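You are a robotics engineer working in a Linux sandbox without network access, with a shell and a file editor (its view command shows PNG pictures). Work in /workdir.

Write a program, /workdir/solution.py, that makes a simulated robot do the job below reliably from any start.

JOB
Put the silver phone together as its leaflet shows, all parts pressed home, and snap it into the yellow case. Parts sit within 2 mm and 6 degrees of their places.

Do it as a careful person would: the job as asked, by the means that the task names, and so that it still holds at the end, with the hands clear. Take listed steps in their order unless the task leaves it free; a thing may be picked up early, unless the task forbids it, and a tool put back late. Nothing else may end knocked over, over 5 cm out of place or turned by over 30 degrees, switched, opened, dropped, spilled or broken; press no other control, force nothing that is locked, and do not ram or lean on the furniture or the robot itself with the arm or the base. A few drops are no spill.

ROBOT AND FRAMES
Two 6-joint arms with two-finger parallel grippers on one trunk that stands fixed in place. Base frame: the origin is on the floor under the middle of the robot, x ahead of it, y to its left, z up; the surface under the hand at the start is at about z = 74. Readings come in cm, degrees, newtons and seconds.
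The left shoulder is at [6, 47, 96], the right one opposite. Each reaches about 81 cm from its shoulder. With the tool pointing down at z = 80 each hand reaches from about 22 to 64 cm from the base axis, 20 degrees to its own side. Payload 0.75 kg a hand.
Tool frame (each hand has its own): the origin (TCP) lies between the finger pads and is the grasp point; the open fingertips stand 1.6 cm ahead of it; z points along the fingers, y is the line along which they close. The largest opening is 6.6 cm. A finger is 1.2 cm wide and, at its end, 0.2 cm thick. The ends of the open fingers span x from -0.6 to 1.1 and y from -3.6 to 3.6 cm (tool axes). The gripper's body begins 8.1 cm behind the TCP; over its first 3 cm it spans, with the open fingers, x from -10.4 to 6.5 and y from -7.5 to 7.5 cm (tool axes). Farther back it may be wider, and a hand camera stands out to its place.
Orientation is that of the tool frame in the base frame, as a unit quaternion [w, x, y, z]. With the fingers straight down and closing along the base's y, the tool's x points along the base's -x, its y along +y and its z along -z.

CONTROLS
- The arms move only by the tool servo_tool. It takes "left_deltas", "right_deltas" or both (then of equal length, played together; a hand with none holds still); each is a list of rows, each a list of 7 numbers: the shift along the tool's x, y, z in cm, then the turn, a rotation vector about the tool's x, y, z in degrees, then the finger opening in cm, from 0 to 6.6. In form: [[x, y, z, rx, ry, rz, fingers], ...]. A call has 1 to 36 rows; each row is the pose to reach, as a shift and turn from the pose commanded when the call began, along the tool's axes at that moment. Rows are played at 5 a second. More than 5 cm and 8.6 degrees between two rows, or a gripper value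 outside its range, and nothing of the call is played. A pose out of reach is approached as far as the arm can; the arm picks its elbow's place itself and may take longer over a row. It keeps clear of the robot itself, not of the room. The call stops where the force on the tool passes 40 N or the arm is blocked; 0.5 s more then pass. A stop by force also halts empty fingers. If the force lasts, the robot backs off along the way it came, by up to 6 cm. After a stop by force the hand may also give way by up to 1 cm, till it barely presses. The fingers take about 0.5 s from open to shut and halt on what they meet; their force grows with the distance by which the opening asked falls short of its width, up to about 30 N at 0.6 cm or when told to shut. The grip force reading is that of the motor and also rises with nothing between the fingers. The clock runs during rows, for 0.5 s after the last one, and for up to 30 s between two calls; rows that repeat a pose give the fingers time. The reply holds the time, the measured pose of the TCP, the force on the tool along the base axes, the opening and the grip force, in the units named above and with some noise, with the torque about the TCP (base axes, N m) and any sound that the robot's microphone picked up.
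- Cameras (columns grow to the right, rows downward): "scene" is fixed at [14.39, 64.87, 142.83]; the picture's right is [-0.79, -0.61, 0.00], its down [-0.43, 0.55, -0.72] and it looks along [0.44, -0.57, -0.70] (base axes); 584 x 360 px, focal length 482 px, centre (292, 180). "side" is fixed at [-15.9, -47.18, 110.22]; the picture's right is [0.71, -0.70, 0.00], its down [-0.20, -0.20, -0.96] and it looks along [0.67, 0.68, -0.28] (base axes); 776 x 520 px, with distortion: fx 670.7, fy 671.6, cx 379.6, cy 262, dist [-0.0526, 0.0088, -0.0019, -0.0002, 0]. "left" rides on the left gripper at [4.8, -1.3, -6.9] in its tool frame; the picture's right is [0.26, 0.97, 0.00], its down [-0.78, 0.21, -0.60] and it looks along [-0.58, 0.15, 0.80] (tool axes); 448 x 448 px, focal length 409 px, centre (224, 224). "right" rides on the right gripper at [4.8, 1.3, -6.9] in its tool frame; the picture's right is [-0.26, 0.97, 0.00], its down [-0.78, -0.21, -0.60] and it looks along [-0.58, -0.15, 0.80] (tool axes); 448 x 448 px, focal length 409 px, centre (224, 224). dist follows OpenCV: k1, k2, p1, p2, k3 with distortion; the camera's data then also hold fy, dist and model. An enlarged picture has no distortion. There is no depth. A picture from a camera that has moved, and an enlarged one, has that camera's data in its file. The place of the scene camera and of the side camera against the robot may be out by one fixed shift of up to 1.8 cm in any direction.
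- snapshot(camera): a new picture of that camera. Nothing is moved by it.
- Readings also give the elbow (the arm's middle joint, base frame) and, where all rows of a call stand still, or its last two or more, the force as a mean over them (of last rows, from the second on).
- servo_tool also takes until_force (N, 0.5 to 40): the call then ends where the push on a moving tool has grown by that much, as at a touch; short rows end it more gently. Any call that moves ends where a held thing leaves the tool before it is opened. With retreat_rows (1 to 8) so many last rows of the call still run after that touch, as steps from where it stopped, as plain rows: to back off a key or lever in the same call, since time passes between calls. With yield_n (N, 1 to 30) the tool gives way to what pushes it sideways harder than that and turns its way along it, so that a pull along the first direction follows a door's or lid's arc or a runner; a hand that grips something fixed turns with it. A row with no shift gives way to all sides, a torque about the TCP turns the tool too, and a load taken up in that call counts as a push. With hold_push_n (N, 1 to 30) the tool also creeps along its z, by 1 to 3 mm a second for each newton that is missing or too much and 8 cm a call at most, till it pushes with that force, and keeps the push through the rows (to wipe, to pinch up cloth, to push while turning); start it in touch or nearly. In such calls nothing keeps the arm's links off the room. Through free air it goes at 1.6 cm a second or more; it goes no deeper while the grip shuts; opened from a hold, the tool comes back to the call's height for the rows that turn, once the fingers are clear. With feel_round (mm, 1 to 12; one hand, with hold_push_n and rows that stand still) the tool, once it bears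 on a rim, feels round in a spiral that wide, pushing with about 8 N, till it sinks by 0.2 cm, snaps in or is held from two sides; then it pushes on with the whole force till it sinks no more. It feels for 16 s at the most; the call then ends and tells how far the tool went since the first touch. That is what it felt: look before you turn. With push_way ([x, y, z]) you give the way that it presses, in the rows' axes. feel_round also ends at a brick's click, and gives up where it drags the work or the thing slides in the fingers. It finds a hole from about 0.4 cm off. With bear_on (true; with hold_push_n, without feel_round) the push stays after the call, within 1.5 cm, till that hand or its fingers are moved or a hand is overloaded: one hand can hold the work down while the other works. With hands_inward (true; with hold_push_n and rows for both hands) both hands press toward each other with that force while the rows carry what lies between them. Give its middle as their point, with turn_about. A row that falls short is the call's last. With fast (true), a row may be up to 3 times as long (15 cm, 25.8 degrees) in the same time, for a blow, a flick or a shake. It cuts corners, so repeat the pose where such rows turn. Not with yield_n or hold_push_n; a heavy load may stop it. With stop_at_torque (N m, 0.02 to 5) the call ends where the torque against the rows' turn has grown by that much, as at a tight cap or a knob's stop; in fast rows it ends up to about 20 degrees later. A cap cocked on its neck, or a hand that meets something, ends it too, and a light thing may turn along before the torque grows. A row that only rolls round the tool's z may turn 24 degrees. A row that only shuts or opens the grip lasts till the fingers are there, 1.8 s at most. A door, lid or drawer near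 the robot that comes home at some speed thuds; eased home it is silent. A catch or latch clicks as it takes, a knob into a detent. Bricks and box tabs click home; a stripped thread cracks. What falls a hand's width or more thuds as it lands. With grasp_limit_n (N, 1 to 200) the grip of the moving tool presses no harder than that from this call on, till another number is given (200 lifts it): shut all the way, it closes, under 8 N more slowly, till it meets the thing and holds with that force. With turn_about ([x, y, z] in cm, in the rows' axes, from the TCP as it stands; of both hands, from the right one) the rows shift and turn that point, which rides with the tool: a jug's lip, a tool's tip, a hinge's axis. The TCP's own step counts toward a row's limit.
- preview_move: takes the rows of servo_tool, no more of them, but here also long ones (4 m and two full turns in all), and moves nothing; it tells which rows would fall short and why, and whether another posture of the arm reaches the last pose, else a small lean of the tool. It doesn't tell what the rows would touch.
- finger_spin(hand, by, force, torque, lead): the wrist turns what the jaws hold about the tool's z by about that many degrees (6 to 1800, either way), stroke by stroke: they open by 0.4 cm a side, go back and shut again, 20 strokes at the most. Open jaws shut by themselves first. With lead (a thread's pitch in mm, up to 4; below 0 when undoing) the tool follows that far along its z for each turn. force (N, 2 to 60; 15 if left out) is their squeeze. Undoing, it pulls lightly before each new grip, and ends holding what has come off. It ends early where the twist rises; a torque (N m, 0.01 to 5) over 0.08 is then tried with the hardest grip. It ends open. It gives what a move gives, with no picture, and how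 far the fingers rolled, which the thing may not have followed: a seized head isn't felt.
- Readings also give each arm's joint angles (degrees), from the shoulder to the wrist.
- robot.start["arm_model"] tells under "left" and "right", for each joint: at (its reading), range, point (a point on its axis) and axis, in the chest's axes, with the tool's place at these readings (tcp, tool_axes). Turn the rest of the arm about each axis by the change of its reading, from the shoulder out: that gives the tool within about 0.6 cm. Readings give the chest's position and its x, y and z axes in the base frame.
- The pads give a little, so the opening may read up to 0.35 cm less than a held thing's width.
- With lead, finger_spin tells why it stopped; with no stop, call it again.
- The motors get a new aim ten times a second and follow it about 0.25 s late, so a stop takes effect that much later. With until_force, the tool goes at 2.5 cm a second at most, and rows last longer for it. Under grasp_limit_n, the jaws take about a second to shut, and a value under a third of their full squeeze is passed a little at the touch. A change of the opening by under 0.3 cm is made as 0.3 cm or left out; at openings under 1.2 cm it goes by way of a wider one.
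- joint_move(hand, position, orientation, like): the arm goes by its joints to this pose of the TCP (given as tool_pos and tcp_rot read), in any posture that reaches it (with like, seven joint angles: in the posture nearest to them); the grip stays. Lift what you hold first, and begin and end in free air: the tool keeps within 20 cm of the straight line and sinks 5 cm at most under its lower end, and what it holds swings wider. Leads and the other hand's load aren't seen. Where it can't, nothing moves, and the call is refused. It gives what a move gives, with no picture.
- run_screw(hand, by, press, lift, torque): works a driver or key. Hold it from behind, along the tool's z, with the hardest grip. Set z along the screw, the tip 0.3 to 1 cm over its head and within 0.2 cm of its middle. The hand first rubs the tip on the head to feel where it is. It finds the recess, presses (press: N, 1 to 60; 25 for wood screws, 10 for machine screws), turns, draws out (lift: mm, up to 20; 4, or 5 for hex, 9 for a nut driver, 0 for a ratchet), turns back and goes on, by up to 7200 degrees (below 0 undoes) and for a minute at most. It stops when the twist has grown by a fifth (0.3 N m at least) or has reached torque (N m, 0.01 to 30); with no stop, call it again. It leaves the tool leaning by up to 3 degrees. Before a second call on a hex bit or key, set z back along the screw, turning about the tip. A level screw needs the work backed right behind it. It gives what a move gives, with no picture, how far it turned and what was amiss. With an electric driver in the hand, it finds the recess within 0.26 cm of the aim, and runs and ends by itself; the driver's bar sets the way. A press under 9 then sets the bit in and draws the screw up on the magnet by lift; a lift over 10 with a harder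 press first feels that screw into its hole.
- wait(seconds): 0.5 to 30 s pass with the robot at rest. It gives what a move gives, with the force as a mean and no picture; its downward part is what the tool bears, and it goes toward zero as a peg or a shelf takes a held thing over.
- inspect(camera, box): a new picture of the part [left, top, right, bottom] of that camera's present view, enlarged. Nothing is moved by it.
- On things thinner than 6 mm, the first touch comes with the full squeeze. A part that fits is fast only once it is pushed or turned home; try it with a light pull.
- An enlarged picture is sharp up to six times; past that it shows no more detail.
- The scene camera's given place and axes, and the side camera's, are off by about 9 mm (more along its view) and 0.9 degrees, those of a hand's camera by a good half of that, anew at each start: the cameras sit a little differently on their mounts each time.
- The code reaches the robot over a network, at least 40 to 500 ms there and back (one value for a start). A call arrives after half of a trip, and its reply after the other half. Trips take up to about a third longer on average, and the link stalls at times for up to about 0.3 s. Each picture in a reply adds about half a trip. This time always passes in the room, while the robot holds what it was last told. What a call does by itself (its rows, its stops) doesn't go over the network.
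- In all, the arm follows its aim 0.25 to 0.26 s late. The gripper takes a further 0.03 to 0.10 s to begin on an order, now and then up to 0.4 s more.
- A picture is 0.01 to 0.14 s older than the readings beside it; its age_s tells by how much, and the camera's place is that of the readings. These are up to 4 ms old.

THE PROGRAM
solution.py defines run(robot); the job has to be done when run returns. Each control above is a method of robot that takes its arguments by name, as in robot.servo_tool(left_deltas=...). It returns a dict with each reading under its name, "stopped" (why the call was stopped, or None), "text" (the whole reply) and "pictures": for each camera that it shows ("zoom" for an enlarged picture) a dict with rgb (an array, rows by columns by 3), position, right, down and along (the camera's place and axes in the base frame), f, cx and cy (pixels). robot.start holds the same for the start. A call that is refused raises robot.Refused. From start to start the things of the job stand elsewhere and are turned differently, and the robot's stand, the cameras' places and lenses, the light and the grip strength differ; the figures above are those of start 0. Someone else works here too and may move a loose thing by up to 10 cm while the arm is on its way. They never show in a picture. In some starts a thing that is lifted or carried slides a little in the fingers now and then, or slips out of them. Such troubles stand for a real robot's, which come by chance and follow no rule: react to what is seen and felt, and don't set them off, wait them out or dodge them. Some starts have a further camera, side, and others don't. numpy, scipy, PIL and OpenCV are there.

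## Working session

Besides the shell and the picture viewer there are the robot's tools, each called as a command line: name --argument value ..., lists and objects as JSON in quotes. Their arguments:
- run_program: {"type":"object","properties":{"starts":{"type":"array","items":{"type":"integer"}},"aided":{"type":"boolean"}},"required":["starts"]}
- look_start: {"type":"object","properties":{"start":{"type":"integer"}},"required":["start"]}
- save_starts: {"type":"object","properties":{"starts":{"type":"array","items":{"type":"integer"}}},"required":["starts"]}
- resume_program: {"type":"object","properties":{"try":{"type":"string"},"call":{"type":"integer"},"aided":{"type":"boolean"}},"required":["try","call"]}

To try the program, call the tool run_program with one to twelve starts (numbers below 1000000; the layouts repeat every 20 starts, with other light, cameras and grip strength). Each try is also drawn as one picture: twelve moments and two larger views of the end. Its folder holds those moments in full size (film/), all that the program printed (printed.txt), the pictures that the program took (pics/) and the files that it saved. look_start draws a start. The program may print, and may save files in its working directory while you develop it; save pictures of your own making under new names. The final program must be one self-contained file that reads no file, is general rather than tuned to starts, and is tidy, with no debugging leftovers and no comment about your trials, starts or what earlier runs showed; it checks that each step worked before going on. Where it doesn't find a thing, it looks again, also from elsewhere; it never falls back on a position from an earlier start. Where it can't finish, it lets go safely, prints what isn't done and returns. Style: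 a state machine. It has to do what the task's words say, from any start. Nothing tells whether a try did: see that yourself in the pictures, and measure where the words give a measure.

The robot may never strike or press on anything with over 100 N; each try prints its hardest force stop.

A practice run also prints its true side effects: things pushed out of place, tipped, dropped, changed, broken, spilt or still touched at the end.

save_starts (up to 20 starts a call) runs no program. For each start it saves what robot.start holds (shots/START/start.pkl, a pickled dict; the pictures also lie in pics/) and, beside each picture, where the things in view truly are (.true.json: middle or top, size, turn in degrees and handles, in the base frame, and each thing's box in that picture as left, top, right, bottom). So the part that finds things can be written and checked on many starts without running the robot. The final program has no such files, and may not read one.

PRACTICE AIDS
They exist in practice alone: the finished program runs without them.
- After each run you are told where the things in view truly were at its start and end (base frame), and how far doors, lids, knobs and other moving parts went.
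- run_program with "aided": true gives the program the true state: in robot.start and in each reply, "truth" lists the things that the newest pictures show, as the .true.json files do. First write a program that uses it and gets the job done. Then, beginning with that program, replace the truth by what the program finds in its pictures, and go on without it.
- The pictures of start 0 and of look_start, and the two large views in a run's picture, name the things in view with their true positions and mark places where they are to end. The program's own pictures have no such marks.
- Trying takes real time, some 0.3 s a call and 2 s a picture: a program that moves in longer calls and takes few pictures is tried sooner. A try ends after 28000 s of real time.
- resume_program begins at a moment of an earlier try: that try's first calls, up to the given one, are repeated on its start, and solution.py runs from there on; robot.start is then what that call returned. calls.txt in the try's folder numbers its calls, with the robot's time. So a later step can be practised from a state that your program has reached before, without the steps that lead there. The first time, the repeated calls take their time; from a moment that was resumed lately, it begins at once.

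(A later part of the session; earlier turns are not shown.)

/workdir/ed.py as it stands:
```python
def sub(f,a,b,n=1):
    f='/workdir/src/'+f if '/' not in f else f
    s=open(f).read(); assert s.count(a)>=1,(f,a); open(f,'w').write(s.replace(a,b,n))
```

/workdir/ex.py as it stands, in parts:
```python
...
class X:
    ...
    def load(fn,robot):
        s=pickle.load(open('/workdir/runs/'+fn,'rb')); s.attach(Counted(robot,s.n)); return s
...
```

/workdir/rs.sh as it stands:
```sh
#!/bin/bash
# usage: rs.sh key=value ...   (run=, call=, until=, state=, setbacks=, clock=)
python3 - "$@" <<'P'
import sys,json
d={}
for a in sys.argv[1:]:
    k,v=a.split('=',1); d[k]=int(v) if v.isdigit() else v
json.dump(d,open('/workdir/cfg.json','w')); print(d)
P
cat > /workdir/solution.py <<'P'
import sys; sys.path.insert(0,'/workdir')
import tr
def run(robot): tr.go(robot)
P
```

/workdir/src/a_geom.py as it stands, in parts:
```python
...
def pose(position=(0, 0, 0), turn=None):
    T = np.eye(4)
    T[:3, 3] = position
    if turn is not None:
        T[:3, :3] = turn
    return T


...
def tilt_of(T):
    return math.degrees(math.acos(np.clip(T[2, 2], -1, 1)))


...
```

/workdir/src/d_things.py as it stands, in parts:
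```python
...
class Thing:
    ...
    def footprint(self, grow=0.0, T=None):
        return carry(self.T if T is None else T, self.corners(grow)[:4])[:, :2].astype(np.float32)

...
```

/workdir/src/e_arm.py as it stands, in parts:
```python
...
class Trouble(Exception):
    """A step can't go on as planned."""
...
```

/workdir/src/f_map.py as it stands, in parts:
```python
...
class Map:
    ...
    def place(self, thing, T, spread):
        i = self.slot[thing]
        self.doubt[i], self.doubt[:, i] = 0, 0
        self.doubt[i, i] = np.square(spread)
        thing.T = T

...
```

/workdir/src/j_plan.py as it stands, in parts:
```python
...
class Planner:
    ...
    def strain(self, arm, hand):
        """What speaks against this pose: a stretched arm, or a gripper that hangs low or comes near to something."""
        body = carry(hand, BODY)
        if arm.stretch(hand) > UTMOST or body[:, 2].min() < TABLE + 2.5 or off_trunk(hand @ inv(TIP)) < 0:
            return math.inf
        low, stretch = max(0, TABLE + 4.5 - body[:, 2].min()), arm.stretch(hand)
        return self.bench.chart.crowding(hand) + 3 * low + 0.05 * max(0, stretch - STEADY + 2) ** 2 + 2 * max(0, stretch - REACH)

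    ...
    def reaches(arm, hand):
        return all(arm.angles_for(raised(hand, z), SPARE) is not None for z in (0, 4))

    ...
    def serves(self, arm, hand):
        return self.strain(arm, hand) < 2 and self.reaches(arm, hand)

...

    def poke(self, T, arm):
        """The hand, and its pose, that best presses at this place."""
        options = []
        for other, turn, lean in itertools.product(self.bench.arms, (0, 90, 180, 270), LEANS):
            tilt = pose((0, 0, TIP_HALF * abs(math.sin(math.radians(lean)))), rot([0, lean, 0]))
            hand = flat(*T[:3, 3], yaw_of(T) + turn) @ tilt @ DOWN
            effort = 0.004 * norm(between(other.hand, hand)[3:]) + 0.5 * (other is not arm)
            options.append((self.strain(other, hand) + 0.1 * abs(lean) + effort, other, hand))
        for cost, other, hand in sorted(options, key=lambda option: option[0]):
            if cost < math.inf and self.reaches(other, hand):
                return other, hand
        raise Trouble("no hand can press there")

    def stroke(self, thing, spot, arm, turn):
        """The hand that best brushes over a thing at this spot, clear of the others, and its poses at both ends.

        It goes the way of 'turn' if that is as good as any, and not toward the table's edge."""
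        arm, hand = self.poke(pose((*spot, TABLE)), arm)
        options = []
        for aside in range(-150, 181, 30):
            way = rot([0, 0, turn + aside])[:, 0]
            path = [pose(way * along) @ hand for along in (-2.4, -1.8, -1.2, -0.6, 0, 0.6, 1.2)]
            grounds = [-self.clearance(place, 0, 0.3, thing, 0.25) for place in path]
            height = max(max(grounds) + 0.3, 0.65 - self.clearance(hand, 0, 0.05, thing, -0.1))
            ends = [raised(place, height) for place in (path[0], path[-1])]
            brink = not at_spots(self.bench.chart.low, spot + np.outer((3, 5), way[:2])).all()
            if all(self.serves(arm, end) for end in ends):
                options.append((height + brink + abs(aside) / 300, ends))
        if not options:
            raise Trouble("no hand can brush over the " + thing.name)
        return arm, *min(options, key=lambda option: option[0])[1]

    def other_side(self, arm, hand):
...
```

```bash
cd /workdir && ls runs/082_start122 | head -80 && grep -n "" runs/082_start122/log.txt | sed -n '60,140p' | cut -c1-220; cat dev.py | head -40; cat patch.py 2>/dev/null; grep -n "LEANS" src/*.py
```

```text
calls.txt
ck_0.pkl
ck_101.pkl
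ck_117.pkl
ck_122.pkl
ck_130.pkl
ck_132.pkl
ck_146.pkl
ck_159.pkl
ck_164.pkl
ck_170.pkl
ck_172.pkl
ck_187.pkl
ck_188.pkl
ck_190.pkl
ck_197.pkl
ck_201.pkl
ck_214.pkl
ck_227.pkl
ck_232.pkl
ck_246.pkl
ck_260.pkl
ck_265.pkl
ck_279.pkl
ck_280.pkl
ck_281.pkl
ck_295.pkl
ck_300.pkl
ck_314.pkl
ck_319.pkl
ck_332.pkl
ck_337.pkl
ck_351.pkl
ck_356.pkl
ck_370.pkl
ck_65.pkl
ck_79.pkl
ck_89.pkl
film
film.png
log.txt
pics
printed.txt
rec.pkl
s0000_survey_logic.jpg
s0065_grasp_logic.jpg
s0079_lower_logic.jpg
s0089_grasp_logic.jpg
s0101_lower_logic.jpg
s0117_check_logic.jpg
s0130_check_logic.jpg
s0132_grasp_shield.jpg
s0146_lower_shield.jpg
s0159_check_shield.jpg
s0170_check_shield.jpg
s0172_grasp_earpiece.jpg
s0190_search_earpiece.jpg
s0197_search_earpiece.jpg
s0201_search_earpiece.jpg
s0214_search_earpiece.jpg
s0227_search_earpiece.jpg
s0232_search_earpiece.jpg
s0246_search_earpiece.jpg
s0260_search_earpiece.jpg
s0265_search_earpiece.jpg
s0281_search_earpiece.jpg
s0295_search_earpiece.jpg
s0300_search_earpiece.jpg
s0314_search_earpiece.jpg
s0319_search_earpiece.jpg
s0332_search_earpiece.jpg
s0337_search_earpiece.jpg
s0351_search_earpiece.jpg
s0356_search_earpiece.jpg
solution.py
60:  [119] see frame s1.00 v0.49 (28.82,-3.41,74.02) yaw -73.8 tilt 0.1 moved [-0.01 -0.04  0.02 -0.06 -0.    0.19] true [29.5, -3.8] z[74.0, 74.6] yaw -74.0 tilt 0
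61:  [119] see logic s0.97 v1.00 (28.03,-0.62,74.25) yaw -73.4 tilt 0.3 moved [-0.01  0.05 -0.03  0.39  0.32  0.35] true [28.8, -1.0] z[74.2, 74.5] yaw -73.0 tilt 0
62:  [122] see frame s0.99 v0.71 (28.85,-3.42,74.03) yaw -73.8 tilt 0.1 moved [ 0.01  0.02  0.03 -0.05 -0.    0.02] true [29.5, -3.8] z[74.0, 74.6] yaw -74.0 tilt 0
63:  [122] see logic s0.94 v1.00 (28.05,-0.63,74.28) yaw -73.5 tilt 1.0 moved [ 0.01 -0.    0.01 -0.   -1.27 -0.03] true [28.8, -1.0] z[74.2, 74.5] yaw -73.0 tilt 0
64:  FUSED [-0.    0.03  0.12  0.25  0.27  0.33] [ 0.    0.02  0.14  0.2  -0.98  0.31] => [ 0.    0.02  0.15  0.08 -0.48  0.31] true [28.8, -1.0] z[74.2, 74.5] yaw -73.0 tilt 0
65:  LIE logic [ 0.    0.02  0.15  0.08 -0.48  0.31] true tilt 0
66:[122] t=189 PRESS logic
67:  [127] ease 2 calls [-0.03  0.13 -0.17 -0.07] -> [ 0.    0.06 -0.03  0.02] -0.013041425768349768
68:  [128] heard: snap
69:  [129] bear 14 [-0.08  0.09 -0.06] low -0.11 [ 3.3 -6.4 20.6]
70:[130] t=204 CHECK logic
71:  [132] see frame s0.96 v0.94 (28.81,-3.42,74.03) yaw -73.8 tilt 0.0 moved [-0.01 -0.04  0.02  0.04  0.03 -0.01] true [29.5, -3.8] z[74.0, 74.6] yaw -74.0 tilt 0
72:  [132] see logic s0.87 v1.00 (28.02,-0.66,74.08) yaw -73.0 tilt 0.7 moved [ 0.04  0.01 -0.09  0.71 -0.07  0.76] true [28.7, -1.0] z[74.1, 74.4] yaw -73.0 tilt 0
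73:  LIE logic [ 0.04  0.01 -0.06  0.71 -0.07  0.76] true tilt 0
74:[132] t=206 NEXT_STEP logic
75:[132] t=206 CHOOSE shield
76:  plan shield left turn 90 at [ 0.    0.   -0.18] lean 0 room 1.4 bite 0.29 cost 0.59 seat cpu 0.1
77:[132] t=206 GRASP shield
78:  [135] see shield s0.94 v1.00 (32.90,23.49,75.14) yaw -52.8 tilt 0.3 moved [-0.1   0.05 -0.16  0.2   0.19  0.05] true [33.5, 23.1] z[75.3, 75.4] yaw -53.0 tilt 0
79:  [137] see shield s0.88 v1.00 (32.86,23.39,75.30) yaw -52.8 tilt 0.2 moved [ 0.03 -0.06  0.01  0.01  0.18  0.04] true [33.5, 23.1] z[75.3, 75.4] yaw -53.0 tilt 0
80:  [137] ease 0 calls [-0.14  0.04  0.11  0.01] -> [-0.14  0.04  0.11  0.01] 0.11194832757203699
81:  [140] ease 2 calls [-0.12  0.14 -0.17 -0.  ] -> [-0.01  0.04  0.01 -0.16] 0.07655948542306135
82:  [141] follow shield s0.96 v1.00 [-0.   -0.02  0.02  0.05 -0.03  0.17]
83:  [143] clasp left width 1.89 opening 1.83 force 9.6
84:  [146] held s0.84 v0.73 moved [ 0.    0.01  0.   -1.24  0.28 -0.01] opening 1.83 (32.79,23.40,77.88) yaw -52.5 tilt 1.0 true [33.5, 23.0] z[77.9, 78.0] yaw -53.0 tilt 0
85:[146] t=226 LOWER shield
86:  [148] see frame s0.95 v0.47 (28.82,-3.44,74.02) yaw -73.8 tilt 0.2 moved [ 0.04  0.01  0.01 -0.11 -0.06  0.01] true [29.5, -3.8] z[74.0, 74.6] yaw -74.0 tilt 0
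87:  [150] held s0.96 v0.73 moved [ 0.01 -0.04  0.04  1.06 -0.49 -0.25] opening 1.83 (27.93,-0.74,78.37) yaw -74.1 tilt 1.2 true [28.6, -1.1] z[78.3, 78.5] yaw -74.0 tilt 1
88:  [153] held s0.92 v0.73 moved [ 0.    0.01 -0.    0.66 -0.39 -0.18] opening 1.83 (28.01,-0.65,75.03) yaw -74.2 tilt 0.9 true [28.7, -1.0] z[75.0, 75.2] yaw -74.0 tilt 0
89:  [153] follow frame s0.96 v0.27 [-0.02 -0.04 -0.03 -0.06  0.01  0.28]
90:  [157] ease 4 calls [-0.14 -0.03 -0.36 -0.69] -> [ 0.03 -0.02 -0.02  0.22] -0.01760892429687999
91:[159] t=243 CHECK shield
92:  [161] see frame s0.97 v0.55 (28.78,-3.39,74.03) yaw -73.3 tilt 0.1 moved [-0.06 -0.02  0.01 -0.07 -0.01  0.42] true [29.5, -3.7] z[74.0, 74.6] yaw -73.0 tilt 0
93:  [161] see shield s0.95 v1.00 (27.88,-0.59,74.53) yaw -72.7 tilt 0.6 moved [-0.03  0.09 -0.01  0.75  0.39  0.35] true [28.6, -0.9] z[74.5, 74.7] yaw -73.0 tilt 0
94:  [164] see frame s0.99 v0.63 (28.80,-3.35,74.03) yaw -73.4 tilt 0.0 moved [-0.05  0.02  0.02  0.02 -0.01  0.  ] true [29.5, -3.7] z[74.0, 74.6] yaw -73.0 tilt 0
95:  [164] see shield s0.94 v1.00 (27.84,-0.61,74.48) yaw -73.1 tilt 1.7 moved [ 0.05 -0.07 -0.06 -1.54  1.06 -0.38] true [28.6, -0.9] z[74.5, 74.7] yaw -73.0 tilt 0
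96:  FUSED [-0.04  0.04  0.12  0.58  0.35  0.63] [ 0.   -0.03  0.06 -1.    1.41  0.3 ] => [-0.03  0.    0.19  0.12  1.75  0.63] true [28.6, -0.9] z[74.5, 74.7] yaw -73.0 tilt 0
97:  LIE shield [-0.03  0.    0.19  0.12  1.75  0.63] true tilt 0
98:[164] t=251 PRESS shield
99:  [167] ease 0 calls [-0.03 -0.03 -0.15 -0.2 ] -> [-0.03 -0.03 -0.15 -0.2 ] -0.1536658780806448
100:  [168] heard: snap
101:  [169] bear 14 [-0.09  0.09 -0.01] low -0.07 [ 2.  -5.3 17. ]
102:[170] t=263 CHECK shield
103:  [172] see frame s0.98 v0.58 (28.71,-3.25,74.04) yaw -73.4 tilt 0.1 moved [-0.13 -0.05  0.02  0.03 -0.06 -0.03] true [29.5, -3.6] z[74.0, 74.6] yaw -73.0 tilt 0
104:  [172] see shield s0.94 v1.00 (27.80,-0.52,74.44) yaw -72.7 tilt 2.6 moved [ 0.02  0.01 -0.01  0.09  2.67  0.72] true [28.5, -0.9] z[74.4, 74.5] yaw -73.0 tilt 0
105:  LIE shield [0.02 0.01 0.02 0.09 2.67 0.72] true tilt 0
106:[172] t=265 NEXT_STEP shield
107:[172] t=265 CHOOSE earpiece
108:  plan earpiece left turn 0 at [ 0.3  -0.    0.11] lean 12 room 1.4 bite 0.29 cost 1.43 seat cpu 0.0
109:[172] t=265 GRASP earpiece
110:  [175] see earpiece s1.00 v1.00 (22.18,24.31,75.35) yaw 23.3 tilt 0.1 moved [-0.06  0.02  0.05  0.11  0.01  0.12] true [22.9, 24.0] z[75.3, 75.7] yaw 23.0 tilt 0
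111:  [177] see earpiece s1.00 v1.00 (22.18,24.29,75.33) yaw 23.3 tilt 0.1 moved [-0.02 -0.02  0.02  0.06  0.13  0.06] true [22.9, 24.0] z[75.3, 75.7] yaw 23.0 tilt 0
112:  [177] ease 0 calls [-0.19  0.06 -0.01 -0.38] -> [-0.19  0.06 -0.01 -0.38] -0.005480867868087103
113:  [181] ease 3 calls [-0.11  0.1  -0.06  0.08] -> [-0.09  0.06 -0.02  0.22] -0.023912071207973895
114:  [182] follow earpiece s1.00 v1.00 [ 0.01  0.04 -0.02 -0.    0.08 -0.01]
115:  [184] clasp left width 2.10 opening 2.03 force 8.5
116:  [187] held s1.00 v0.95 moved [-0.03 -0.    0.02  0.09  0.21  0.23] opening 2.03 (22.08,24.24,77.70) yaw 23.1 tilt 0.4 true [22.8, 23.9] z[77.7, 78.0] yaw 23.0 tilt 0
117:[187] t=285 LOWER earpiece
118:  [188] stopped: stopped in row 10 (left hand): the held thing left the tool; the commanded pose is now the measured one
119:  TROUBLE stopped in row 10 (left hand): the held thing left the tool; the commanded pose is now the measured one
120:[188] t=289 BACK_OFF earpiece
121:[190] t=291 CHOOSE earpiece
122:  plan earpiece left turn 0 at [ 0.3  -0.    0.11] lean 12 room 1.4 bite 0.29 cost 1.43 seat cpu 0.0
123:[190] t=291 SEARCH earpiece
124:  [196] pick_out earpiece face [(0.48, [25.6, 2.5, 74.3], 5), (0.4, [28.5, 2.0, 74.9], 2), (0.5, [25.6, 2.6, 74.4], 5), (0.47, [26.5, 2.6, 74.1], 5)]
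125:  [197] pick_out earpiece back [(1.0, [19.9, 17.8, 74.1], 19, True)]
126:  [197] see earpiece s1.00 v0.98 (19.85,17.79,74.09) yaw 23.7 tilt 19.1 moved [ -4.37   1.59  -3.55  14.85 -15.01  42.97] true [20.4, 17.5] z[74.0, 74.9] yaw -156.0 tilt 155
127:[197] t=294 CHOOSE earpiece
128:  TROUBLE there is no way to move the earpiece
129:[197] t=294 BACK_OFF earpiece
130:[197] t=294 CHOOSE earpiece
131:[197] t=294 SEARCH earpiece
132:  [201] pick_out frame face [(0.98, [28.7, -3.3, 74.1], 0)]
133:  [201] see frame s0.98 v1.00 (28.67,-3.27,74.05) yaw -73.3 tilt 0.2 moved [-0.04 -0.06  0.03  0.25  0.    0.14] true [29.5, -3.6] z[74.0, 74.6] yaw -73.0 tilt 0
134:[201] t=304 CHOOSE earpiece
135:[201] t=304 SEARCH earpiece
136:  [207] pick_out earpiece face [(0.25, [23.4, 17.0, 74.2], 1), (0.3, [21.8, 23.8, 74.3], 15), (0.3, [32.9, 16.7, 73.7], 1)]
137:  [211] pick_out earpiece back [(0.6, [20.2, 15.9, 75.1], 0, True), (0.59, [20.5, 15.6, 74.1], 1, False), (0.6, [20.5, 15.6, 74.1], 1, True), (0.43, [20.7, 27.7, 74.6], 1, True)]
138:  [213] pick_out earpiece face []
139:  [214] pick_out earpiece back [(0.97, [19.8, 17.8, 74.3], 25, True)]
140:  [214] see earpiece s0.97 v1.00 (19.84,17.83,74.31) yaw 24.1 tilt 24.7 moved [ 0.07  0.07  0.21 -6.49 -6.54  1.83] true [20.4, 17.5] z[74.0, 74.9] yaw -156.0 tilt 155
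import glob,pickle,sys
for _f in sorted(glob.glob('/workdir/src/[a-w]_*.py')): exec(compile(open(_f).read(),_f,'exec'))
from vu import sheet
def draw(pic,shape,T,found=None,crop=True,size=None,r=1):
    im=pic.rgb.astype(np.uint8).copy()
    im[pic.clear==0]=im[pic.clear==0]//2+np.array([0,0,60],np.uint8)
    P,vis=shape.seen_from(inv(T)[:3,3]); px=pic.project(carry(T,P))
    x0=y0=0; k=1
    if crop:
        lo=np.maximum(px.min(0)-25,0).astype(int); hi=np.minimum(px.max(0)+25,im.shape[1::-1]).astype(int)
        if (hi-lo).min()>10: im=im[lo[1]:hi[1],lo[0]:hi[0]]; px=px-lo
    if size:
        k=size/max(im.shape[:2]); im=cv2.resize(im,None,fx=k,fy=k,interpolation=cv2.INTER_CUBIC if k>1 else cv2.INTER_AREA); px=(px+.5)*k-.5
    im=np.ascontiguousarray(im)
    for j in np.flatnonzero(vis):
        c=(255,0,255) if found is None else (0,255,255) if np.isnan(found[j]) else (0,255,0) if found[j]>.5 else (255,0,0)
        cv2.circle(im,tuple(np.round(px[j].clip(-9999,9999)*16).astype(int).tolist()),int(r*16),c,-1,cv2.LINE_AA,4)
    return im
def truthT(t): return flat(t['centre'][0],t['centre'][1],t['foot_top_z'][0],t['yaw'])
def ortho(pic,T,z,half,cell,grid=1.0):
    v,c=from_above(pic,T@pose((0,0,z)),half,cell); v=np.ascontiguousarray(v[::-1].astype(np.uint8)); n=len(v)
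    for k in range(-int(half/grid),int(half/grid)+1):
        p=int(round(n//2+k*grid/cell))
        for j in range(-int(half/grid),int(half/grid)+1):
            q=int(round(n//2+j*grid/cell)); cv2.drawMarker(v,(p,q),(255,0,0) if k and j else (0,255,0),cv2.MARKER_CROSS,5,1)
    return v
def Q(q): return Rotation.from_quat([q[1],q[2],q[3],q[0]]).as_matrix()
import json,time
np.set_printoptions(precision=2,suppress=True,linewidth=200)
def loadpic(fn):
    d=json.load(open(fn[:-4]+'.json')); d['rgb']=cv2.imread(fn)[:,:,::-1]; return d
def truth_of(n):
    out={}
    for f in glob.glob(f'/workdir/shots/{n%20}/pics/*.true.json'):
        d=json.load(open(f))
        for t in (d if isinstance(d,list) else d['things']):
            if 'yaw' in t: out[t['name'],round(t['centre'][1]/20) if 'square parts' in t['name'] else 0]=t
    return list(out.values())
def offline(n,run='022'):
    class R: start=pickle.load(open(f'/workdir/shots/{n}/start.pkl','rb'))
src/d_things.py:12:LEANS = (0, 12, -12, 22, -22, 29, -29, 35, -35)
src/d_things.py:34:    for turn, shift, lean in itertools.product(turns, shifts, LEANS):
src/j_plan.py:210:        for other, turn, lean in itertools.product(self.bench.arms, (0, 90, 180, 270), LEANS):
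```

```bash
cd /workdir && cat src/d_things.py src/h_chart.py
```

```text
# ---------------------------------------------------------------- the things of the job
# Each thing's origin is the middle of its underside. Once put together, all have their axes alike.

TABLE = 74.0
BOARD_TOP, RISER_TOP = 0.47, 1.3            # parts lie ready on foam risers, which stand on two boards
FLOOR, RIB, RIM = 0.107, 0.337, 0.626       # heights within the frame
CASE_FLOOR, CASE_WALL = 0.15, 0.86
DOWN = pose(turn=np.diag([-1.0, 1, -1]))    # a hand that points down
OPEN = 6.6
LEANS = (0, 12, -12, 22, -22, 29, -29, 35, -35)

POCKETS = {
    "camera": (-5.151, 1.252, 1.768, 2.271), "earpiece": (-5.150, -1.248, 1.467, 2.170),
    "logic": (-2.901, 0, 2.267, 5.069), "battery": (1.293, 0, 5.762, 5.068), "speaker": (5.191, 1.530, 1.667, 1.708),
    "charger": (5.189, -0.231, 1.664, 1.526), "motor": (5.190, -1.761, 1.664, 1.224),
}


@dataclass
class Grasp:
    hand: np.ndarray        # in the thing's axes
    width: float
    opening: float          # of the jaws on their way down
    lean: float
    bite: float             # how far the fingertips reach down the sides
    cost: float


def grasps(outline, turns, bite, shifts=(0,), wall=None, drawback=0, rooms=(1.4, 0.7, 0.3)):
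    """Ways to take a block with this outline between the fingertips: across its whole width, or by one wall that thick."""
    middle, size = outline.corners.mean(0), np.ptp(outline.corners, axis=0)
    for turn, shift, lean in itertools.product(turns, shifts, LEANS):
        width = size[1 if turn % 180 == 0 else 0]
        for side in (0,) if wall is None else (-1, 1):
            place = (shift, side * (width - (wall or 0)) / 2, 0.3 * abs(math.sin(math.radians(lean))) - bite)
            hand = flat(*middle, outline.z, turn) @ pose(place, rot([0, lean, 0])) @ DOWN
            cost = drawback + 0.06 * abs(lean) + 0.25 * abs(shift)
            for room in rooms:
                yield Grasp(hand, wall or width, min(OPEN, (wall or width) + room), lean, bite, cost + 0.55 / room - 0.39)


def block(corners, low, high):
    return [[*corners.min(0), low], [*corners.max(0), high]]


def walls(sx, sy, thick, height):
    x, y = sx / 2, sy / 2
    return [[[-x, -y, 0], [x, thick - y, height]], [[-x, y - thick, 0], [x, y, height]],
            [[-x, -y, 0], [thick - x, y, height]], [[x - thick, -y, 0], [x, y, height]]]


def ribs(sx, sy):
    """The frame's inside, but for its pockets."""
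    xs = sorted({-sx / 2, sx / 2, *[round(x + side * w / 2, 1) for x, _, w, _ in POCKETS.values() for side in (-1, 1)]})
        cuts = [y + side * h / 2 for x, y, w, h in POCKETS.values() if abs(a + b - 2 * x) < w for side in (-1, 1)]
        ys = sorted([-sy / 2, sy / 2, *cuts])
        yield from ([[a, c, 0], [b, d, RIB]] for c, d in zip(ys[::2], ys[1::2]))


class Thing:
    """How a thing looks (outlines, blocks), what room it takes (solids), how it is held and where it belongs."""

    def __init__(self, key, name, size, outlines, spacing, blocks=(), solids=None, turns=360):
        self.key, self.name, self.size, self.turns = key, name, np.array(size), turns
        self.outlines, self.blocks, self.spacing = outlines, list(blocks), spacing
        self.shape = Shape(outlines, spacing, blocks)
        self.solids = solids or [block(box(0, 0, *size[:2]), 0, size[2])]
        self.grasps, self.squeeze, self.snaps = [], 10, True
        self.slack = np.array((0.2, 2) if self.wide else (0.12, 3))     # cm and degrees by which a push may find it off its seat
        self.base, self.seat, self.drop = None, None, 0.0
        self.T, self.lost, self.level, self.half_seen = None, True, False, False
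        self.face_down, self.reverse = False, None      # shape, solids, grasps and symmetry the other way up

    def belongs(self, base, place, drop):
        """Its seat in another thing, and the least height over that seat from which it is let go."""
        self.base, self.seat, self.drop = base, pose(place), drop

    @property
    def wide(self):
        return self.size.max() > 10

    @property
    def small(self):
        return self.size.max() < 5.5

    def corners(self, grow=0.0):
        x, y, h = self.size[0] / 2 + grow, self.size[1] / 2 + grow, self.size[2]
        return np.array([(a, b, c) for c in (0, h) for a, b in [(x, y), (-x, y), (-x, -y), (x, -y)]])

    def footprint(self, grow=0.0, T=None):
        return carry(self.T if T is None else T, self.corners(grow)[:4])[:, :2].astype(np.float32)

    def turn_over(self):
        """From now on the thing is taken to lie the other way up."""
        (self.shape, self.solids, self.grasps, self.turns), self.reverse = self.reverse, (self.shape, self.solids, self.grasps, self.turns)
        self.face_down = not self.face_down

    def outlines_beside(self, part):
        """Those that still show with this part in its seat."""
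        return [o for o in self.outlines if part.key not in (o.tag, "screen")]

    def take_in(self, part):
        """From now on the part is a piece of this thing."""
        x, y, z = part.seat[:3, 3]
        added = part.outlines[1:] if part.small else part.outlines
        self.outlines = self.outlines_beside(part) + [
            replace(o, corners=o.corners + (x, y), z=o.z + z, foot=o.foot and o.foot + z) for o in added]
        self.shape = Shape(self.outlines, self.spacing, self.blocks)
        self.solids = self.solids + list(np.array(part.solids) + (x, y, z))
        self.size[2] = max(self.size[2], z + part.size[2])
        self.grasps = [grasp for grasp in self.grasps if grasp.width > 1]       # now too heavy to be held by one wall


def make_board():
    return Thing("board", "parts board", (17, 17, BOARD_TOP), [Outline(box(0, 0, 17, 17, 0.4), BOARD_TOP, "light")], 0.4, turns=90)


def make_riser(size):
    """The foam under a part of this size."""
    sx, sy, height = size[0] - 0.5, size[1] - 0.5, RISER_TOP - BOARD_TOP
    return Thing("riser", "riser", (sx, sy, height), [Outline(box(0, 0, sx, sy), height, "pink")], 0.2, turns=180)


def make_case():
    outlines = [Outline(box(0, 0, 13.293, 6.375, 1.12), 0.823, "yellow", 0.243),
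                Outline(box(-5.157, 1.247, 1.71, 1.71), 0.17, "blue", 0.128, True, "frame")]
    solids = walls(13.3, 6.38, 0.21, CASE_WALL) + [block(box(0, 0, 13.3, 6.38), 0, CASE_FLOOR)]
    case = Thing("case", "yellow case", (13.3, 6.38, CASE_WALL), outlines, 0.2, walls(13.1, 6.2, 0.12, 0.8), solids)
    case.grasps = [*grasps(outlines[0], (0, 180), 0.42, (0, -2, 2, -4, 4), 0.2), *grasps(outlines[0], (90, 270), 0.42, wall=0.2)]
    case.squeeze = 20
    return case


def make_frame(case):
    outlines = [Outline(box(*place), RIB, "light", FLOOR, True, key) for key, place in POCKETS.items()]
    outlines += [Outline(box(-2.901, 0, 1.206, 3.008), FLOOR, "warm", tag="logic"),
                 Outline(disc(-5.150, 1.252, 0.606), FLOOR, "dark", tag="camera"),
                 Outline(box(0, 0, 12.46, 5.56, 0.75), RIM, "dark"),
                 Outline(box(0, 0, 12.78, 5.885, 0.9), RIM, "warm", weight=0.5)]
    rim = walls(12.78, 5.885, 0.16, RIM)
    bends = [block(np.array([(6.3, 2.85), corner]) * sides, 0, RIM)
             for corner in [(5.7, 2.67), (5.92, 2.47), (6.11, 2.27)] for sides in itertools.product((1, -1), repeat=2)]
    solids = [*rim, *bends, *ribs(12.78, 5.885), block(outlines[-1].corners, 0, FLOOR)]
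    frame = Thing("frame", "phone", (12.78, 5.885, RIM), outlines, 0.15, rim, solids)
    frame.grasps = [*grasps(outlines[-1], (0, 180), 0.43, (0, -1.2, 1.2, -2.4, 2.4)), *grasps(outlines[-1], (0, 180), 0.25, (0.6,), 0.16, 6),
                    *grasps(outlines[-1], (90, 270), 0.3, (-1.4, 1.4), 0.16, 12)]
    frame.squeeze, frame.slack[0] = 22, 0.4
    frame.belongs(case, (0, 0, CASE_FLOOR), CASE_WALL - CASE_FLOOR + 0.13)
    return frame


def make_parts(frame):
    """The parts, in the leaflet's order."""
    def part(key, name, size, outlines, spacing=0.07, raised=(), turns=360, bite=0.29, shifts=(0, -0.3, 0.3)):
        blocks = [block(outlines[k].corners, outlines[0].z, outlines[k].z) for k in raised]
        thing = Thing(key, name, size, outlines, spacing, blocks, turns=turns)
        thing.grasps = list(grasps(outlines[0], (0, 180) if size[0] > OPEN else (0, 90, 180, 270), bite, shifts))
        if key in POCKETS:
            thing.belongs(frame, (*POCKETS[key][:2], FLOOR), RIB - FLOOR + 0.05)
        return thing

    logic = part("logic", "logic board", (2.2, 5.0, 0.29), [
        Outline(box(0, 0, 2.202, 5.004, 0.1), 0.087, "green", 0.05), Outline(box(0, 1.555, 1.815, 1.512), 0.284, "light"),
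        Outline(box(-0.403, -0.095, 0.903, 1.295), 0.29, "dark", 0.087, tag="shield", weight=0.3),
        Outline(box(0.601, -0.097, 0.418, 1.315), 0.287, "warm", tag="shield"),
        Outline(box(0.101, -1.951, 1.324, 0.817), 0.278, "red")], 0.1, (1, 2, 3, 4))
    shield = part("shield", "shield lid", (1.9, 1.67, 0.11), [
        Outline(box(0, 0, 1.893, 1.668, 0.1), 0.106, "any", 0.05), Outline(box(-0.468, 0, 0.296, 0.9), 0.21, "yellow", 0.106),
        Outline(box(0.348, 0, 0.875, 0.89), 0.375, "any", weight=0.6)], raised=(1, 2))
    earpiece = part("earpiece", "earpiece", (1.4, 2.1, 0.37), [
        Outline(box(0, 0, 1.404, 2.105, 0.1), 0.341, "dark", 0.05, weight=0.3), Outline(box(0, 0, 0.614, 1.414), 0.376, "light"),
        Outline(box(0, 0, 0.305, 1.106), 0.376, "dark")], turns=180)
    camera = part("camera", "camera module", (1.7, 2.2, 0.42), [
        Outline(box(0, 0, 1.694, 2.192, 0.1), 0.401, "any", 0.05), Outline(box(0.381, 0, 0.865, 0.905), 0.43, "warm"),
        Outline(box(0.6, 0, 0.302, 0.996), 0.431, "dark")])
    charger = part("charger", "charging board", (1.6, 1.46, 0.39), [
        Outline(box(0, 0, 1.605, 1.459, 0.1), 0.096, "navy", 0.05), Outline(box(-0.451, 0, 0.31, 0.92), 0.222, "yellow"),
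        Outline(box(0.351, 0, 0.86, 0.893), 0.396, "any")], raised=(1, 2))
    motor = part("motor", "vibration motor", (1.6, 1.165, 0.37), [
        Outline(box(0, 0, 1.603, 1.166, 0.1), 0.355, "warm", 0.05), Outline(box(0, 0, 1.018, 0.617), 0.376, "blue")], turns=180)
    speaker = part("speaker", "loudspeaker", (1.6, 1.64, 0.4), [
        Outline(box(0, 0, 1.601, 1.643, 0.1), 0.378, "dark", 0.05, weight=0.3), Outline(disc(0, 0, 0.614), 0.411, "light"),
        Outline(disc(0, 0, 0.319)[::2], 0.411, "dark")], turns=180)
    battery = part("battery", "battery", (5.69, 4.99, 0.41), [
        Outline(box(0, 0, 5.69, 4.99, 0.12), 0.413, "red", 0.056), Outline(box(2.353, 0, 0.812, 4.804), 0.413, "green"),
        Outline(box(2.405, -1.207, 0.379, 1.087), 0.413, "dark")], 0.15, bite=0.32, shifts=(0, -0.8, 0.8, -1.6, 1.6))
    screen = part("screen", "screen", (12.64, 5.744, 0.305), [
        Outline(box(0, 0, 12.64, 5.744, 0.8), 0.305, "any", 0.144),
        Outline(np.array([(-5.829, -1.158), (-5.829, -2.594), (-4.331, -2.594)]), 0.305, "yellow", tag="mark"),
        Outline(box(-6.003, 0, 0.213, 1.34, 0.08), 0.305, "light")], 0.15, shifts=(0, -1.2, 1.2, -2.4, 2.4))
    for thing in (logic, earpiece, camera, charger, motor, speaker, battery):
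        edge, height = thing.outlines[0], thing.size[2]
        back = Outline(edge.corners, height, edge.contrast, height + edge.foot - edge.z)
        lens_plate = [Outline(box(0, 0, 1.502, 2.002), height, "dark"), Outline(disc(0, 0, 0.6), height, "light", weight=0.3)]
        shape = Shape(lens_plate if thing is camera else [back], thing.spacing)
        thing.reverse = shape, thing.solids, list(grasps(back, (0, 90, 180, 270), 0.27)), 180
    for board in (logic, charger):
        board.solids = [block(o.corners, 0, o.z) for o in board.outlines]
    logic.grasps += grasps(logic.outlines[1], (90, 270), 0.18, drawback=3)
    charger.grasps += grasps(charger.outlines[2], (0, 180), 0.28, drawback=2, rooms=(0.3,))
    shield.belongs(frame, (-2.9, -0.1, 0.39), 0.1)
    screen.belongs(frame, (0, 0, 0.54), 0.3)
    battery.squeeze = screen.squeeze = 16
    shield.slack[0] = 0.1
    for tight in (earpiece, motor, speaker):
        tight.snaps, tight.slack = False, np.array((0.055, 2.5))
    return [logic, shield, earpiece, camera, charger, motor, speaker, battery, screen]


# ---------------------------------------------------------------- the table, and what else stands on it

CELL = 0.5      # the pitch of a grid over the table
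GRID = np.mgrid[12:80:CELL, -60:60:CELL].transpose(1, 2, 0)
TALL = 20.0             # how high a strange thing is taken to stand
LEAFLET_SLOPE = 1.3     # the leaflet is a white card that leans back
BERTHS = {0: 4, 1: 2, 2: 0.8, 3.5: 0.12}      # the cost of each point of a hand that comes within so many cm of them
HULL = np.array([(x, y * side, z) for side in (1, -1) for x, y, z in [(0, 3.6, 0), (0, 6, -5), (6.5, 2, -8.5)] + [
    (x, y, z) for z in (-9.7, -15) for x, y in [(6.5, 3), (2.5, 8), (-2.5, 8), (-6.2, 3), (-10.8, 2), (0, 4)]]])


def cells_in(*outlines):
    cells = np.zeros(GRID.shape[:2], np.uint8)
    for outline in outlines:
        cv2.fillConvexPoly(cells, np.round((outline - GRID[0, 0])[:, ::-1] / CELL * 16).astype(np.int32), 1, shift=4)
    return cells > 0


def at_spots(values, spots):
    cells = np.round((spots - GRID[0, 0]) / CELL).astype(int).clip(0, np.array(GRID.shape[:2]) - 1)
    return values[cells[..., 0], cells[..., 1]]


def reshaped(values, how, radius):
    size = 2 * round(radius / CELL) + 1
    kernel = cv2.getStructuringElement(cv2.MORPH_ELLIPSE, (size, size))
    return cv2.morphologyEx(values.astype(np.float32), how, kernel).astype(values.dtype)


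class Chart:
    """Where the pictures have shown the table to be bare, the job's own things apart, and how high other things may stand."""

    def __init__(self):
        self.bare = np.zeros(GRID.shape[:2], bool)      # at the last look
        self.low = self.bare.copy()                     # at any look
        self.shade = np.zeros(GRID.shape[:2])           # brightness against the table's; 0 where it hasn't been seen
        self.skylines = {}

    def note(self, picture, things):
        own = cells_in(*[thing.footprint(1.2) for thing in things])
        area = cells_in(cv2.convexHull(np.vstack([thing.footprint(5) for thing in things])).reshape(-1, 2))
        spots = np.dstack([GRID, np.full(own.shape, TABLE)]).reshape(-1, 3)
        pixels = picture.project(carry(inv(camera_of(picture)), spots))
        shown = picture.shows(pixels).reshape(own.shape)
        if np.sum(shown & area & ~own) < 100:
            return
        colour = picture.blurred(1)[tuple(pixels[shown.ravel()].astype(int).T[::-1])] + 3
        table = np.median(colour[(area & ~own)[shown]], axis=0)
        self.shade[shown] = colour.sum(1) / table.sum()
        self.bare[shown] = np.linalg.norm(colour / colour.sum(1, keepdims=True) - table / table.sum(), axis=1) < 0.06
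        self.bare = self.bare & (self.shade > 0.55) | own
        self.low |= self.bare

        strange = reshaped((self.shade > 0) & ~self.low & (np.cumsum(self.low, axis=0) > 4), cv2.MORPH_OPEN, 1)
        leaflet = strange & reshaped(strange & (self.shade > 1.3), cv2.MORPH_CLOSE, 6)
        tall = reshaped(strange & ~leaflet, cv2.MORPH_OPEN, 1)
        tall |= reshaped(tall, cv2.MORPH_DILATE, 6) & (self.shade == 0)
        heights = np.maximum(TALL * tall, LEAFLET_SLOPE * CELL * np.cumsum(leaflet, axis=0) * leaflet)
        self.skylines = {berth: reshaped(heights, cv2.MORPH_DILATE, berth) for berth in BERTHS}

    def crowding(self, hand):
        """The cost of bringing a hand this near to things that stand high."""
        points = carry(hand, HULL)
        heights = np.maximum(points[:, 2] - TABLE, 1.5)
        return sum(BERTHS[berth] * np.sum(heights < at_spots(skyline, points[:, :2])) for berth, skyline in self.skylines.items())
```

```bash
cd /workdir && cp -r src old/src_ctx14 && python3 - <<'E'
from ed import sub
sub('j_plan.py','''    def poke(self, T, arm):
        """The hand, and its pose, that best presses at this place."""
        options = []''','''    def pokes(self, T, arm):
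        """The hands, and their poses, that can press at this place, the best first."""
        options = []''')
sub('j_plan.py','''            if cost < math.inf and self.reaches(other, hand):
                return other, hand
        raise Trouble("no hand can press there")
''','''            if cost < math.inf and self.reaches(other, hand):
                yield other, hand

    def poke(self, T, arm):
        best = next(self.pokes(T, arm), None)
        if best is None:
            raise Trouble("no hand can press there")
        return best
''')
sub('j_plan.py','''        arm, hand = self.poke(pose((*spot, TABLE)), arm)
        options = []
        for aside in range(-150, 181, 30):
''','''        options = []
        for (arm, hand), aside in itertools.product(itertools.islice(self.pokes(pose((*spot, TABLE)), arm), 8), range(-150, 181, 30)):
''')
sub('j_plan.py','''                options.append((height + brink + abs(aside) / 300, ends))
        if not options:
            raise Trouble("no hand can brush over the " + thing.name)
        return arm, *min(options, key=lambda option: option[0])[1]
''','''                options.append((height + brink + abs(aside) / 300 + tilt_of(hand @ DOWN) / 100 + len(options) / 1000, arm, *ends))
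        if not options:
            raise Trouble("no hand can brush over the " + thing.name)
        return min(options, key=lambda option: option[0])[1:]
''')
E
cat > t61.py <<'E'
from dev import *
import dev,__main__
import tr
job,name,truth=pickle.load(open('/workdir/runs/082_start122/ck_197.pkl','rb'))
print(name)
th=job.steps[0]; print(th.key,th.T[:3,3],th.face_down,tilt_of(th.T), th.T[:3,2])
pl=job.planner
for b in job.bench.boards: print(b.footprint())
for arm,hand in pl.pokes(pose((*th.T[:2,3],TABLE)),job.arm):
    print(arm.side,hand[:3,3],hand[:3,2],hand[:3,0],pl.strain(arm,hand))
t=time.time()
for turn in (70,140,210):
    try:
        a,s,e=pl.stroke(th,th.T[:2,3],job.arm,turn); print(a.side,s[:3,3],e[:3,3],s[:3,2],time.time()-t)
    except Exception as e: print(e)
E
python3 t61.py
```

```text
choose
earpiece [19.85 17.79 74.09] True 19.184246892787485 [-0.24 -0.22  0.94]
[[32.79 32.05]
 [17.16 25.38]
 [23.83  9.74]
 [39.47 16.42]]
[[ 35.32 -10.3 ]
 [ 19.73 -17.08]
 [ 26.52 -32.67]
 [ 42.11 -25.88]]
left [19.85 17.79 74.19] [-0.37  0.   -0.93] [-0.93  0.    0.37] 0.0
left [19.85 17.79 74.24] [-0.48  0.   -0.87] [ 0.87 -0.   -0.48] 0.0
left [19.85 17.79 74.29] [-0.57  0.   -0.82] [ 0.82 -0.   -0.57] 0.15912429641451808
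left [19.85 17.79 74.24] [-0.48  0.   -0.87] [-0.87  0.    0.48] 3.029183787855402
left [19.03 15.53 75.16] [20.26 18.92 75.16] [-0.48  0.   -0.87] 0.3404557704925537
left [20.67 15.53 75.16] [19.44 18.92 75.16] [-0.48  0.   -0.87] 0.7023849487304688
left [21.05 19.87 75.16] [19.25 16.75 75.16] [-0.48  0.   -0.87] 1.0513560771942139
```

```bash
cd /workdir && python3 - <<'E'
from ed import sub
sub('j_plan.py','''        for (arm, hand), aside in itertools.product(itertools.islice(self.pokes(pose((*spot, TABLE)), arm), 8), range(-150, 181, 30)):
''','''        pokes = itertools.islice(self.pokes(pose((*spot, TABLE)), arm), 8)
        for (rank, (other, hand)), aside in itertools.product(enumerate(pokes), range(-150, 181, 30)):
''')
sub('j_plan.py','''            if all(self.serves(arm, end) for end in ends):
                options.append((height + brink + abs(aside) / 300 + tilt_of(hand @ DOWN) / 100 + len(options) / 1000, arm, *ends))
''','''            if all(self.serves(other, end) for end in ends):
                options.append((height + brink + abs(aside) / 300 + rank / 10, other, *ends))
''')
E
python3 t61.py | tail -3; ./rs.sh run=082_start122 call=197 steps=1
```

```text
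left [19.03 15.53 75.16] [20.26 18.92 75.16] [-0.48  0.   -0.87] 0.35203075408935547
left [20.67 15.53 75.16] [19.44 18.92 75.16] [-0.48  0.   -0.87] 0.742363452911377
left [21.05 19.87 75.16] [19.25 16.75 75.16] [-0.48  0.   -0.87] 1.1217381954193115
{'run': '082_start122', 'call': 197, 'steps': 1}
```

resume_program --try "082_start122" --call 197 --aided true

```text
start 122: the program ran to its end; ended at 572 s after 194 calls; force stops 0; side effects: none; picture: runs/083_start122/film.png
truly, at the start (base frame, cm): yellow phone case middle [37.8, -0.3, 74.4], turned -79.0 degrees; earpiece speaker middle [22.9, 24.0, 75.5], turned 23.0 degrees; square loudspeaker middle [26.9, -23.8, 75.5], turned -79.0 degrees; vibration motor middle [29.1, -28.9, 75.5], turned 13.0 degrees; silver phone frame middle [27.9, -0.6, 74.3], turned -94.0 degrees; green logic board middle [34.4, 17.5, 75.4], turned -67.0 degrees; steel shield lid middle [33.5, 23.1, 75.4], turned -53.0 degrees; camera module middle [31.2, 27.5, 75.5], turned -76.0 degrees; blue charging board middle [24.8, -18.8, 75.5], turned -59.0 degrees; slim red battery middle [40.8, 2.6, 75.0], turned -69.0 degrees; black touch screen middle [34.7, -20.5, 75.4], turned -70.0 degrees; square parts board middle [31.5, -21.8, 74.6], turned -67.0 degrees; square parts board middle [28.9, 20.6, 74.6], turned -67.0 degrees; white touch screen middle [48.4, -58.8, 75.4], turned -87.0 degrees; open red phone middle [40.2, -58.8, 75.6], turned -93.0 degrees; long parts board middle [44.3, -58.8, 74.6], turned -90.0 degrees
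truly, at the end (base frame, cm): yellow phone case middle [37.8, -0.3, 74.4], turned -79.0 degrees; earpiece speaker middle [20.2, 17.4, 74.2], turned -157.0 degrees; square loudspeaker middle [26.9, -23.8, 75.5], turned -79.0 degrees; vibration motor middle [29.1, -28.9, 75.5], turned 13.0 degrees; silver phone frame middle [29.5, -3.6, 74.3], turned -73.0 degrees; green logic board middle [28.6, -0.8, 74.3], turned -73.0 degrees; steel shield lid middle [28.5, -0.9, 74.5], turned -73.0 degrees; camera module middle [31.1, 27.5, 75.5], turned -76.0 degrees; blue charging board middle [24.8, -18.8, 75.5], turned -59.0 degrees; slim red battery middle [40.8, 2.6, 75.0], turned -69.0 degrees; black touch screen middle [34.7, -20.5, 75.4], turned -70.0 degrees; square parts board middle [31.5, -21.8, 74.6], turned -67.0 degrees; square parts board middle [28.9, 20.6, 74.6], turned -67.0 degrees; green plug middle [37.2, 47.1, 74.5], turned -90.0 degrees; green lead middle [25.9, 50.5, 74.2]; green plug middle [37.2, 53.9, 74.5], turned -90.0 degrees
[197] choose earpiece: Setback: there is no way to move the earpiece
Brushing over the spot where it may stand: earpiece
[221] search earpiece: Setback: stopped in row 7 (left hand): the arm was blocked (arm near the robot's body); the commanded pose is now the measured one
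[235] choose earpiece: Setback: there is no way to move the earpiece
Brushing over the spot where it may stand: earpiece
[260] search earpiece: Setback: stopped in row 6 (left hand): the arm was blocked (arm near the robot's body); the commanded pose is now the measured one
[273] choose earpiece: Setback: there is no way to move the earpiece
Brushing over the spot where it may stand: earpiece
[297] search earpiece: Setback: stopped in row 7 (left hand): the arm was blocked (arm near the robot's body); the commanded pose is now the measured one
[312] choose earpiece: Setback: there is no way to move the earpiece
[332] choose earpiece: Setback: there is no way to move the earpiece
[351] choose earpiece: Setback: there is no way to move the earpiece
[370] choose earpiece: Setback: there is no way to move the earpiece
[389] choose earpiece: Setback: there is no way to move the earpiece
Not done: earpiece, camera module, charging board, vibration motor, loudspeaker, battery, screen, phone
calls 391 pics 122 clock 572
```

```bash
cd /workdir && sed -n '14,60p' runs/083_start122/log.txt | cut -c1-200; sed -n '212,224p' runs/083_start122/calls.txt | cut -c1-250; ls runs/083_start122 | grep ck_
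```

```text
  [215] see earpiece s0.97 v1.00 (19.82,17.83,74.34) yaw 24.1 tilt 24.7 moved [ 0.06  0.08  0.24 -6.46 -6.53  1.82] true [20.4, 17.5] z[74.0, 74.9] yaw -156.0 tilt 155
[215] t=319 CHOOSE earpiece
[215] t=319 TOPPLE earpiece
  [218] ease 1 calls [-0.11  0.03 -0.24  0.05] -> [-0.07  0.05 -0.04  0.04] -0.03506710477766717
[220] t=333 SEARCH earpiece
  [221] stopped: stopped in row 7 (left hand): the arm was blocked (arm near the robot's body); the commanded pose is now the measured one
  TROUBLE stopped in row 7 (left hand): the arm was blocked (arm near the robot's body); the commanded pose is now the measured one
[221] t=335 BACK_OFF earpiece
[222] t=336 CHOOSE earpiece
[222] t=336 SEARCH earpiece
  [228] pick_out earpiece face [(0.29, [21.9, 23.8, 74.3], 14), (0.3, [32.7, 16.8, 73.8], 1), (0.25, [23.4, 17.0, 74.1], 2), (0.3, [32.9, 16.7, 73.6], 2)]
  [232] pick_out earpiece back [(0.6, [20.3, 15.7, 74.6], 1, True), (0.58, [20.5, 15.6, 74.1], 1, False), (0.6, [20.5, 15.6, 74.1], 1, False), (0.46, [26.3, 30.1, 74.6], 0, True)]
  [234] pick_out earpiece face []
  [235] pick_out earpiece back [(0.98, [19.8, 17.8, 74.3], 25, True)]
  [235] see earpiece s0.98 v1.00 (19.83,17.82,74.33) yaw 24.1 tilt 24.7 moved [-0.   -0.01 -0.02  0.04  0.03 -0.02] true [20.4, 17.5] z[74.0, 74.9] yaw -156.0 tilt 155
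[235] t=347 CHOOSE earpiece
  TROUBLE there is no way to move the earpiece
[235] t=347 BACK_OFF earpiece
[235] t=347 CHOOSE earpiece
[235] t=347 SEARCH earpiece
  [240] pick_out frame face [(0.97, [28.7, -3.2, 74.1], 0)]
  [240] see frame s0.97 v1.00 (28.65,-3.24,74.05) yaw -73.3 tilt 0.2 moved [-0.03  0.02  0.05  0.19 -0.02  0.  ] true [29.5, -3.6] z[74.0, 74.6] yaw -73.0 tilt 0
[240] t=359 CHOOSE earpiece
[240] t=359 SEARCH earpiece
  [247] pick_out earpiece face [(0.3, [32.8, 16.7, 73.7], 2), (0.3, [22.0, 23.8, 74.0], 13), (0.31, [32.9, 16.8, 73.7], 1), (0.3, [32.8, 16.7, 73.8], 5)]
  [251] pick_out earpiece back [(0.6, [20.1, 15.9, 75.2], 1, True), (0.6, [20.5, 15.6, 74.1], 0, True), (0.6, [20.5, 15.6, 74.1], 1, False), (0.46, [25.8, 29.9, 75.1], 0, True)]
  [253] pick_out earpiece face []
  [254] pick_out earpiece back [(0.97, [19.8, 17.8, 74.3], 25, True)]
  [254] see earpiece s0.97 v1.00 (19.82,17.83,74.33) yaw 24.1 tilt 24.7 moved [-0.    0.01  0.    0.   -0.   -0.01] true [20.4, 17.5] z[74.0, 74.9] yaw -156.0 tilt 155
[254] t=374 CHOOSE earpiece
[254] t=374 TOPPLE earpiece
  [257] ease 1 calls [-0.1   0.11 -0.24  0.02] -> [-0.05  0.01 -0.03 -0.18] -0.03441413397071358
[259] t=388 SEARCH earpiece
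  [260] stopped: stopped in row 6 (left hand): the arm was blocked (arm near the robot's body); the commanded pose is now the measured one
  TROUBLE stopped in row 6 (left hand): the arm was blocked (arm near the robot's body); the commanded pose is now the measured one
[260] t=390 BACK_OFF earpiece
[261] t=391 CHOOSE earpiece
[261] t=391 SEARCH earpiece
  [266] pick_out earpiece face [(0.31, [21.8, 23.8, 74.3], 15), (0.29, [32.6, 16.9, 74.0], 0)]
  [270] pick_out earpiece back [(0.6, [20.5, 15.6, 74.1], 1, False), (0.54, [20.4, 15.7, 74.1], 0, False), (0.45, [26.5, 30.1, 74.1], 0, True), (0.43, [20.6, 27.7, 75.1], 0, True)]
  [272] pick_out earpiece face []
  [273] pick_out earpiece back [(0.98, [19.8, 17.8, 74.3], 24, True)]
  [273] see earpiece s0.98 v1.00 (19.76,17.83,74.30) yaw 23.4 tilt 23.7 moved [-0.06  0.02  0.    0.07  0.99 -0.79] true [20.4, 17.5] z[74.0, 74.9] yaw -157.0 tilt 156
[273] t=402 CHOOSE earpiece
  TROUBLE there is no way to move the earpiece
[273] t=402 BACK_OFF earpiece
[273] t=402 CHOOSE earpiece
212 319.3 s servo_tool
213 319.4 s snapshot
214 320.0 s inspect
215 320.6 s inspect
216 325.4 s servo_tool
217 327.3 s servo_tool
218 328.7 s servo_tool
219 331.8 s servo_tool
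220 333.4 s servo_tool
221 335.4 s servo_tool
222 336.3 s joint_move
223 341.1 s servo_tool
224 341.2 s snapshot
ck_197.pkl
ck_201.pkl
ck_215.pkl
ck_220.pkl
ck_221.pkl
ck_222.pkl
ck_235.pkl
ck_240.pkl
ck_254.pkl
ck_259.pkl
ck_260.pkl
ck_261.pkl
ck_273.pkl
ck_278.pkl
ck_291.pkl
ck_296.pkl
ck_297.pkl
ck_298.pkl
ck_312.pkl
ck_317.pkl
ck_332.pkl
ck_337.pkl
ck_351.pkl
ck_356.pkl
ck_370.pkl
ck_375.pkl
ck_389.pkl
```

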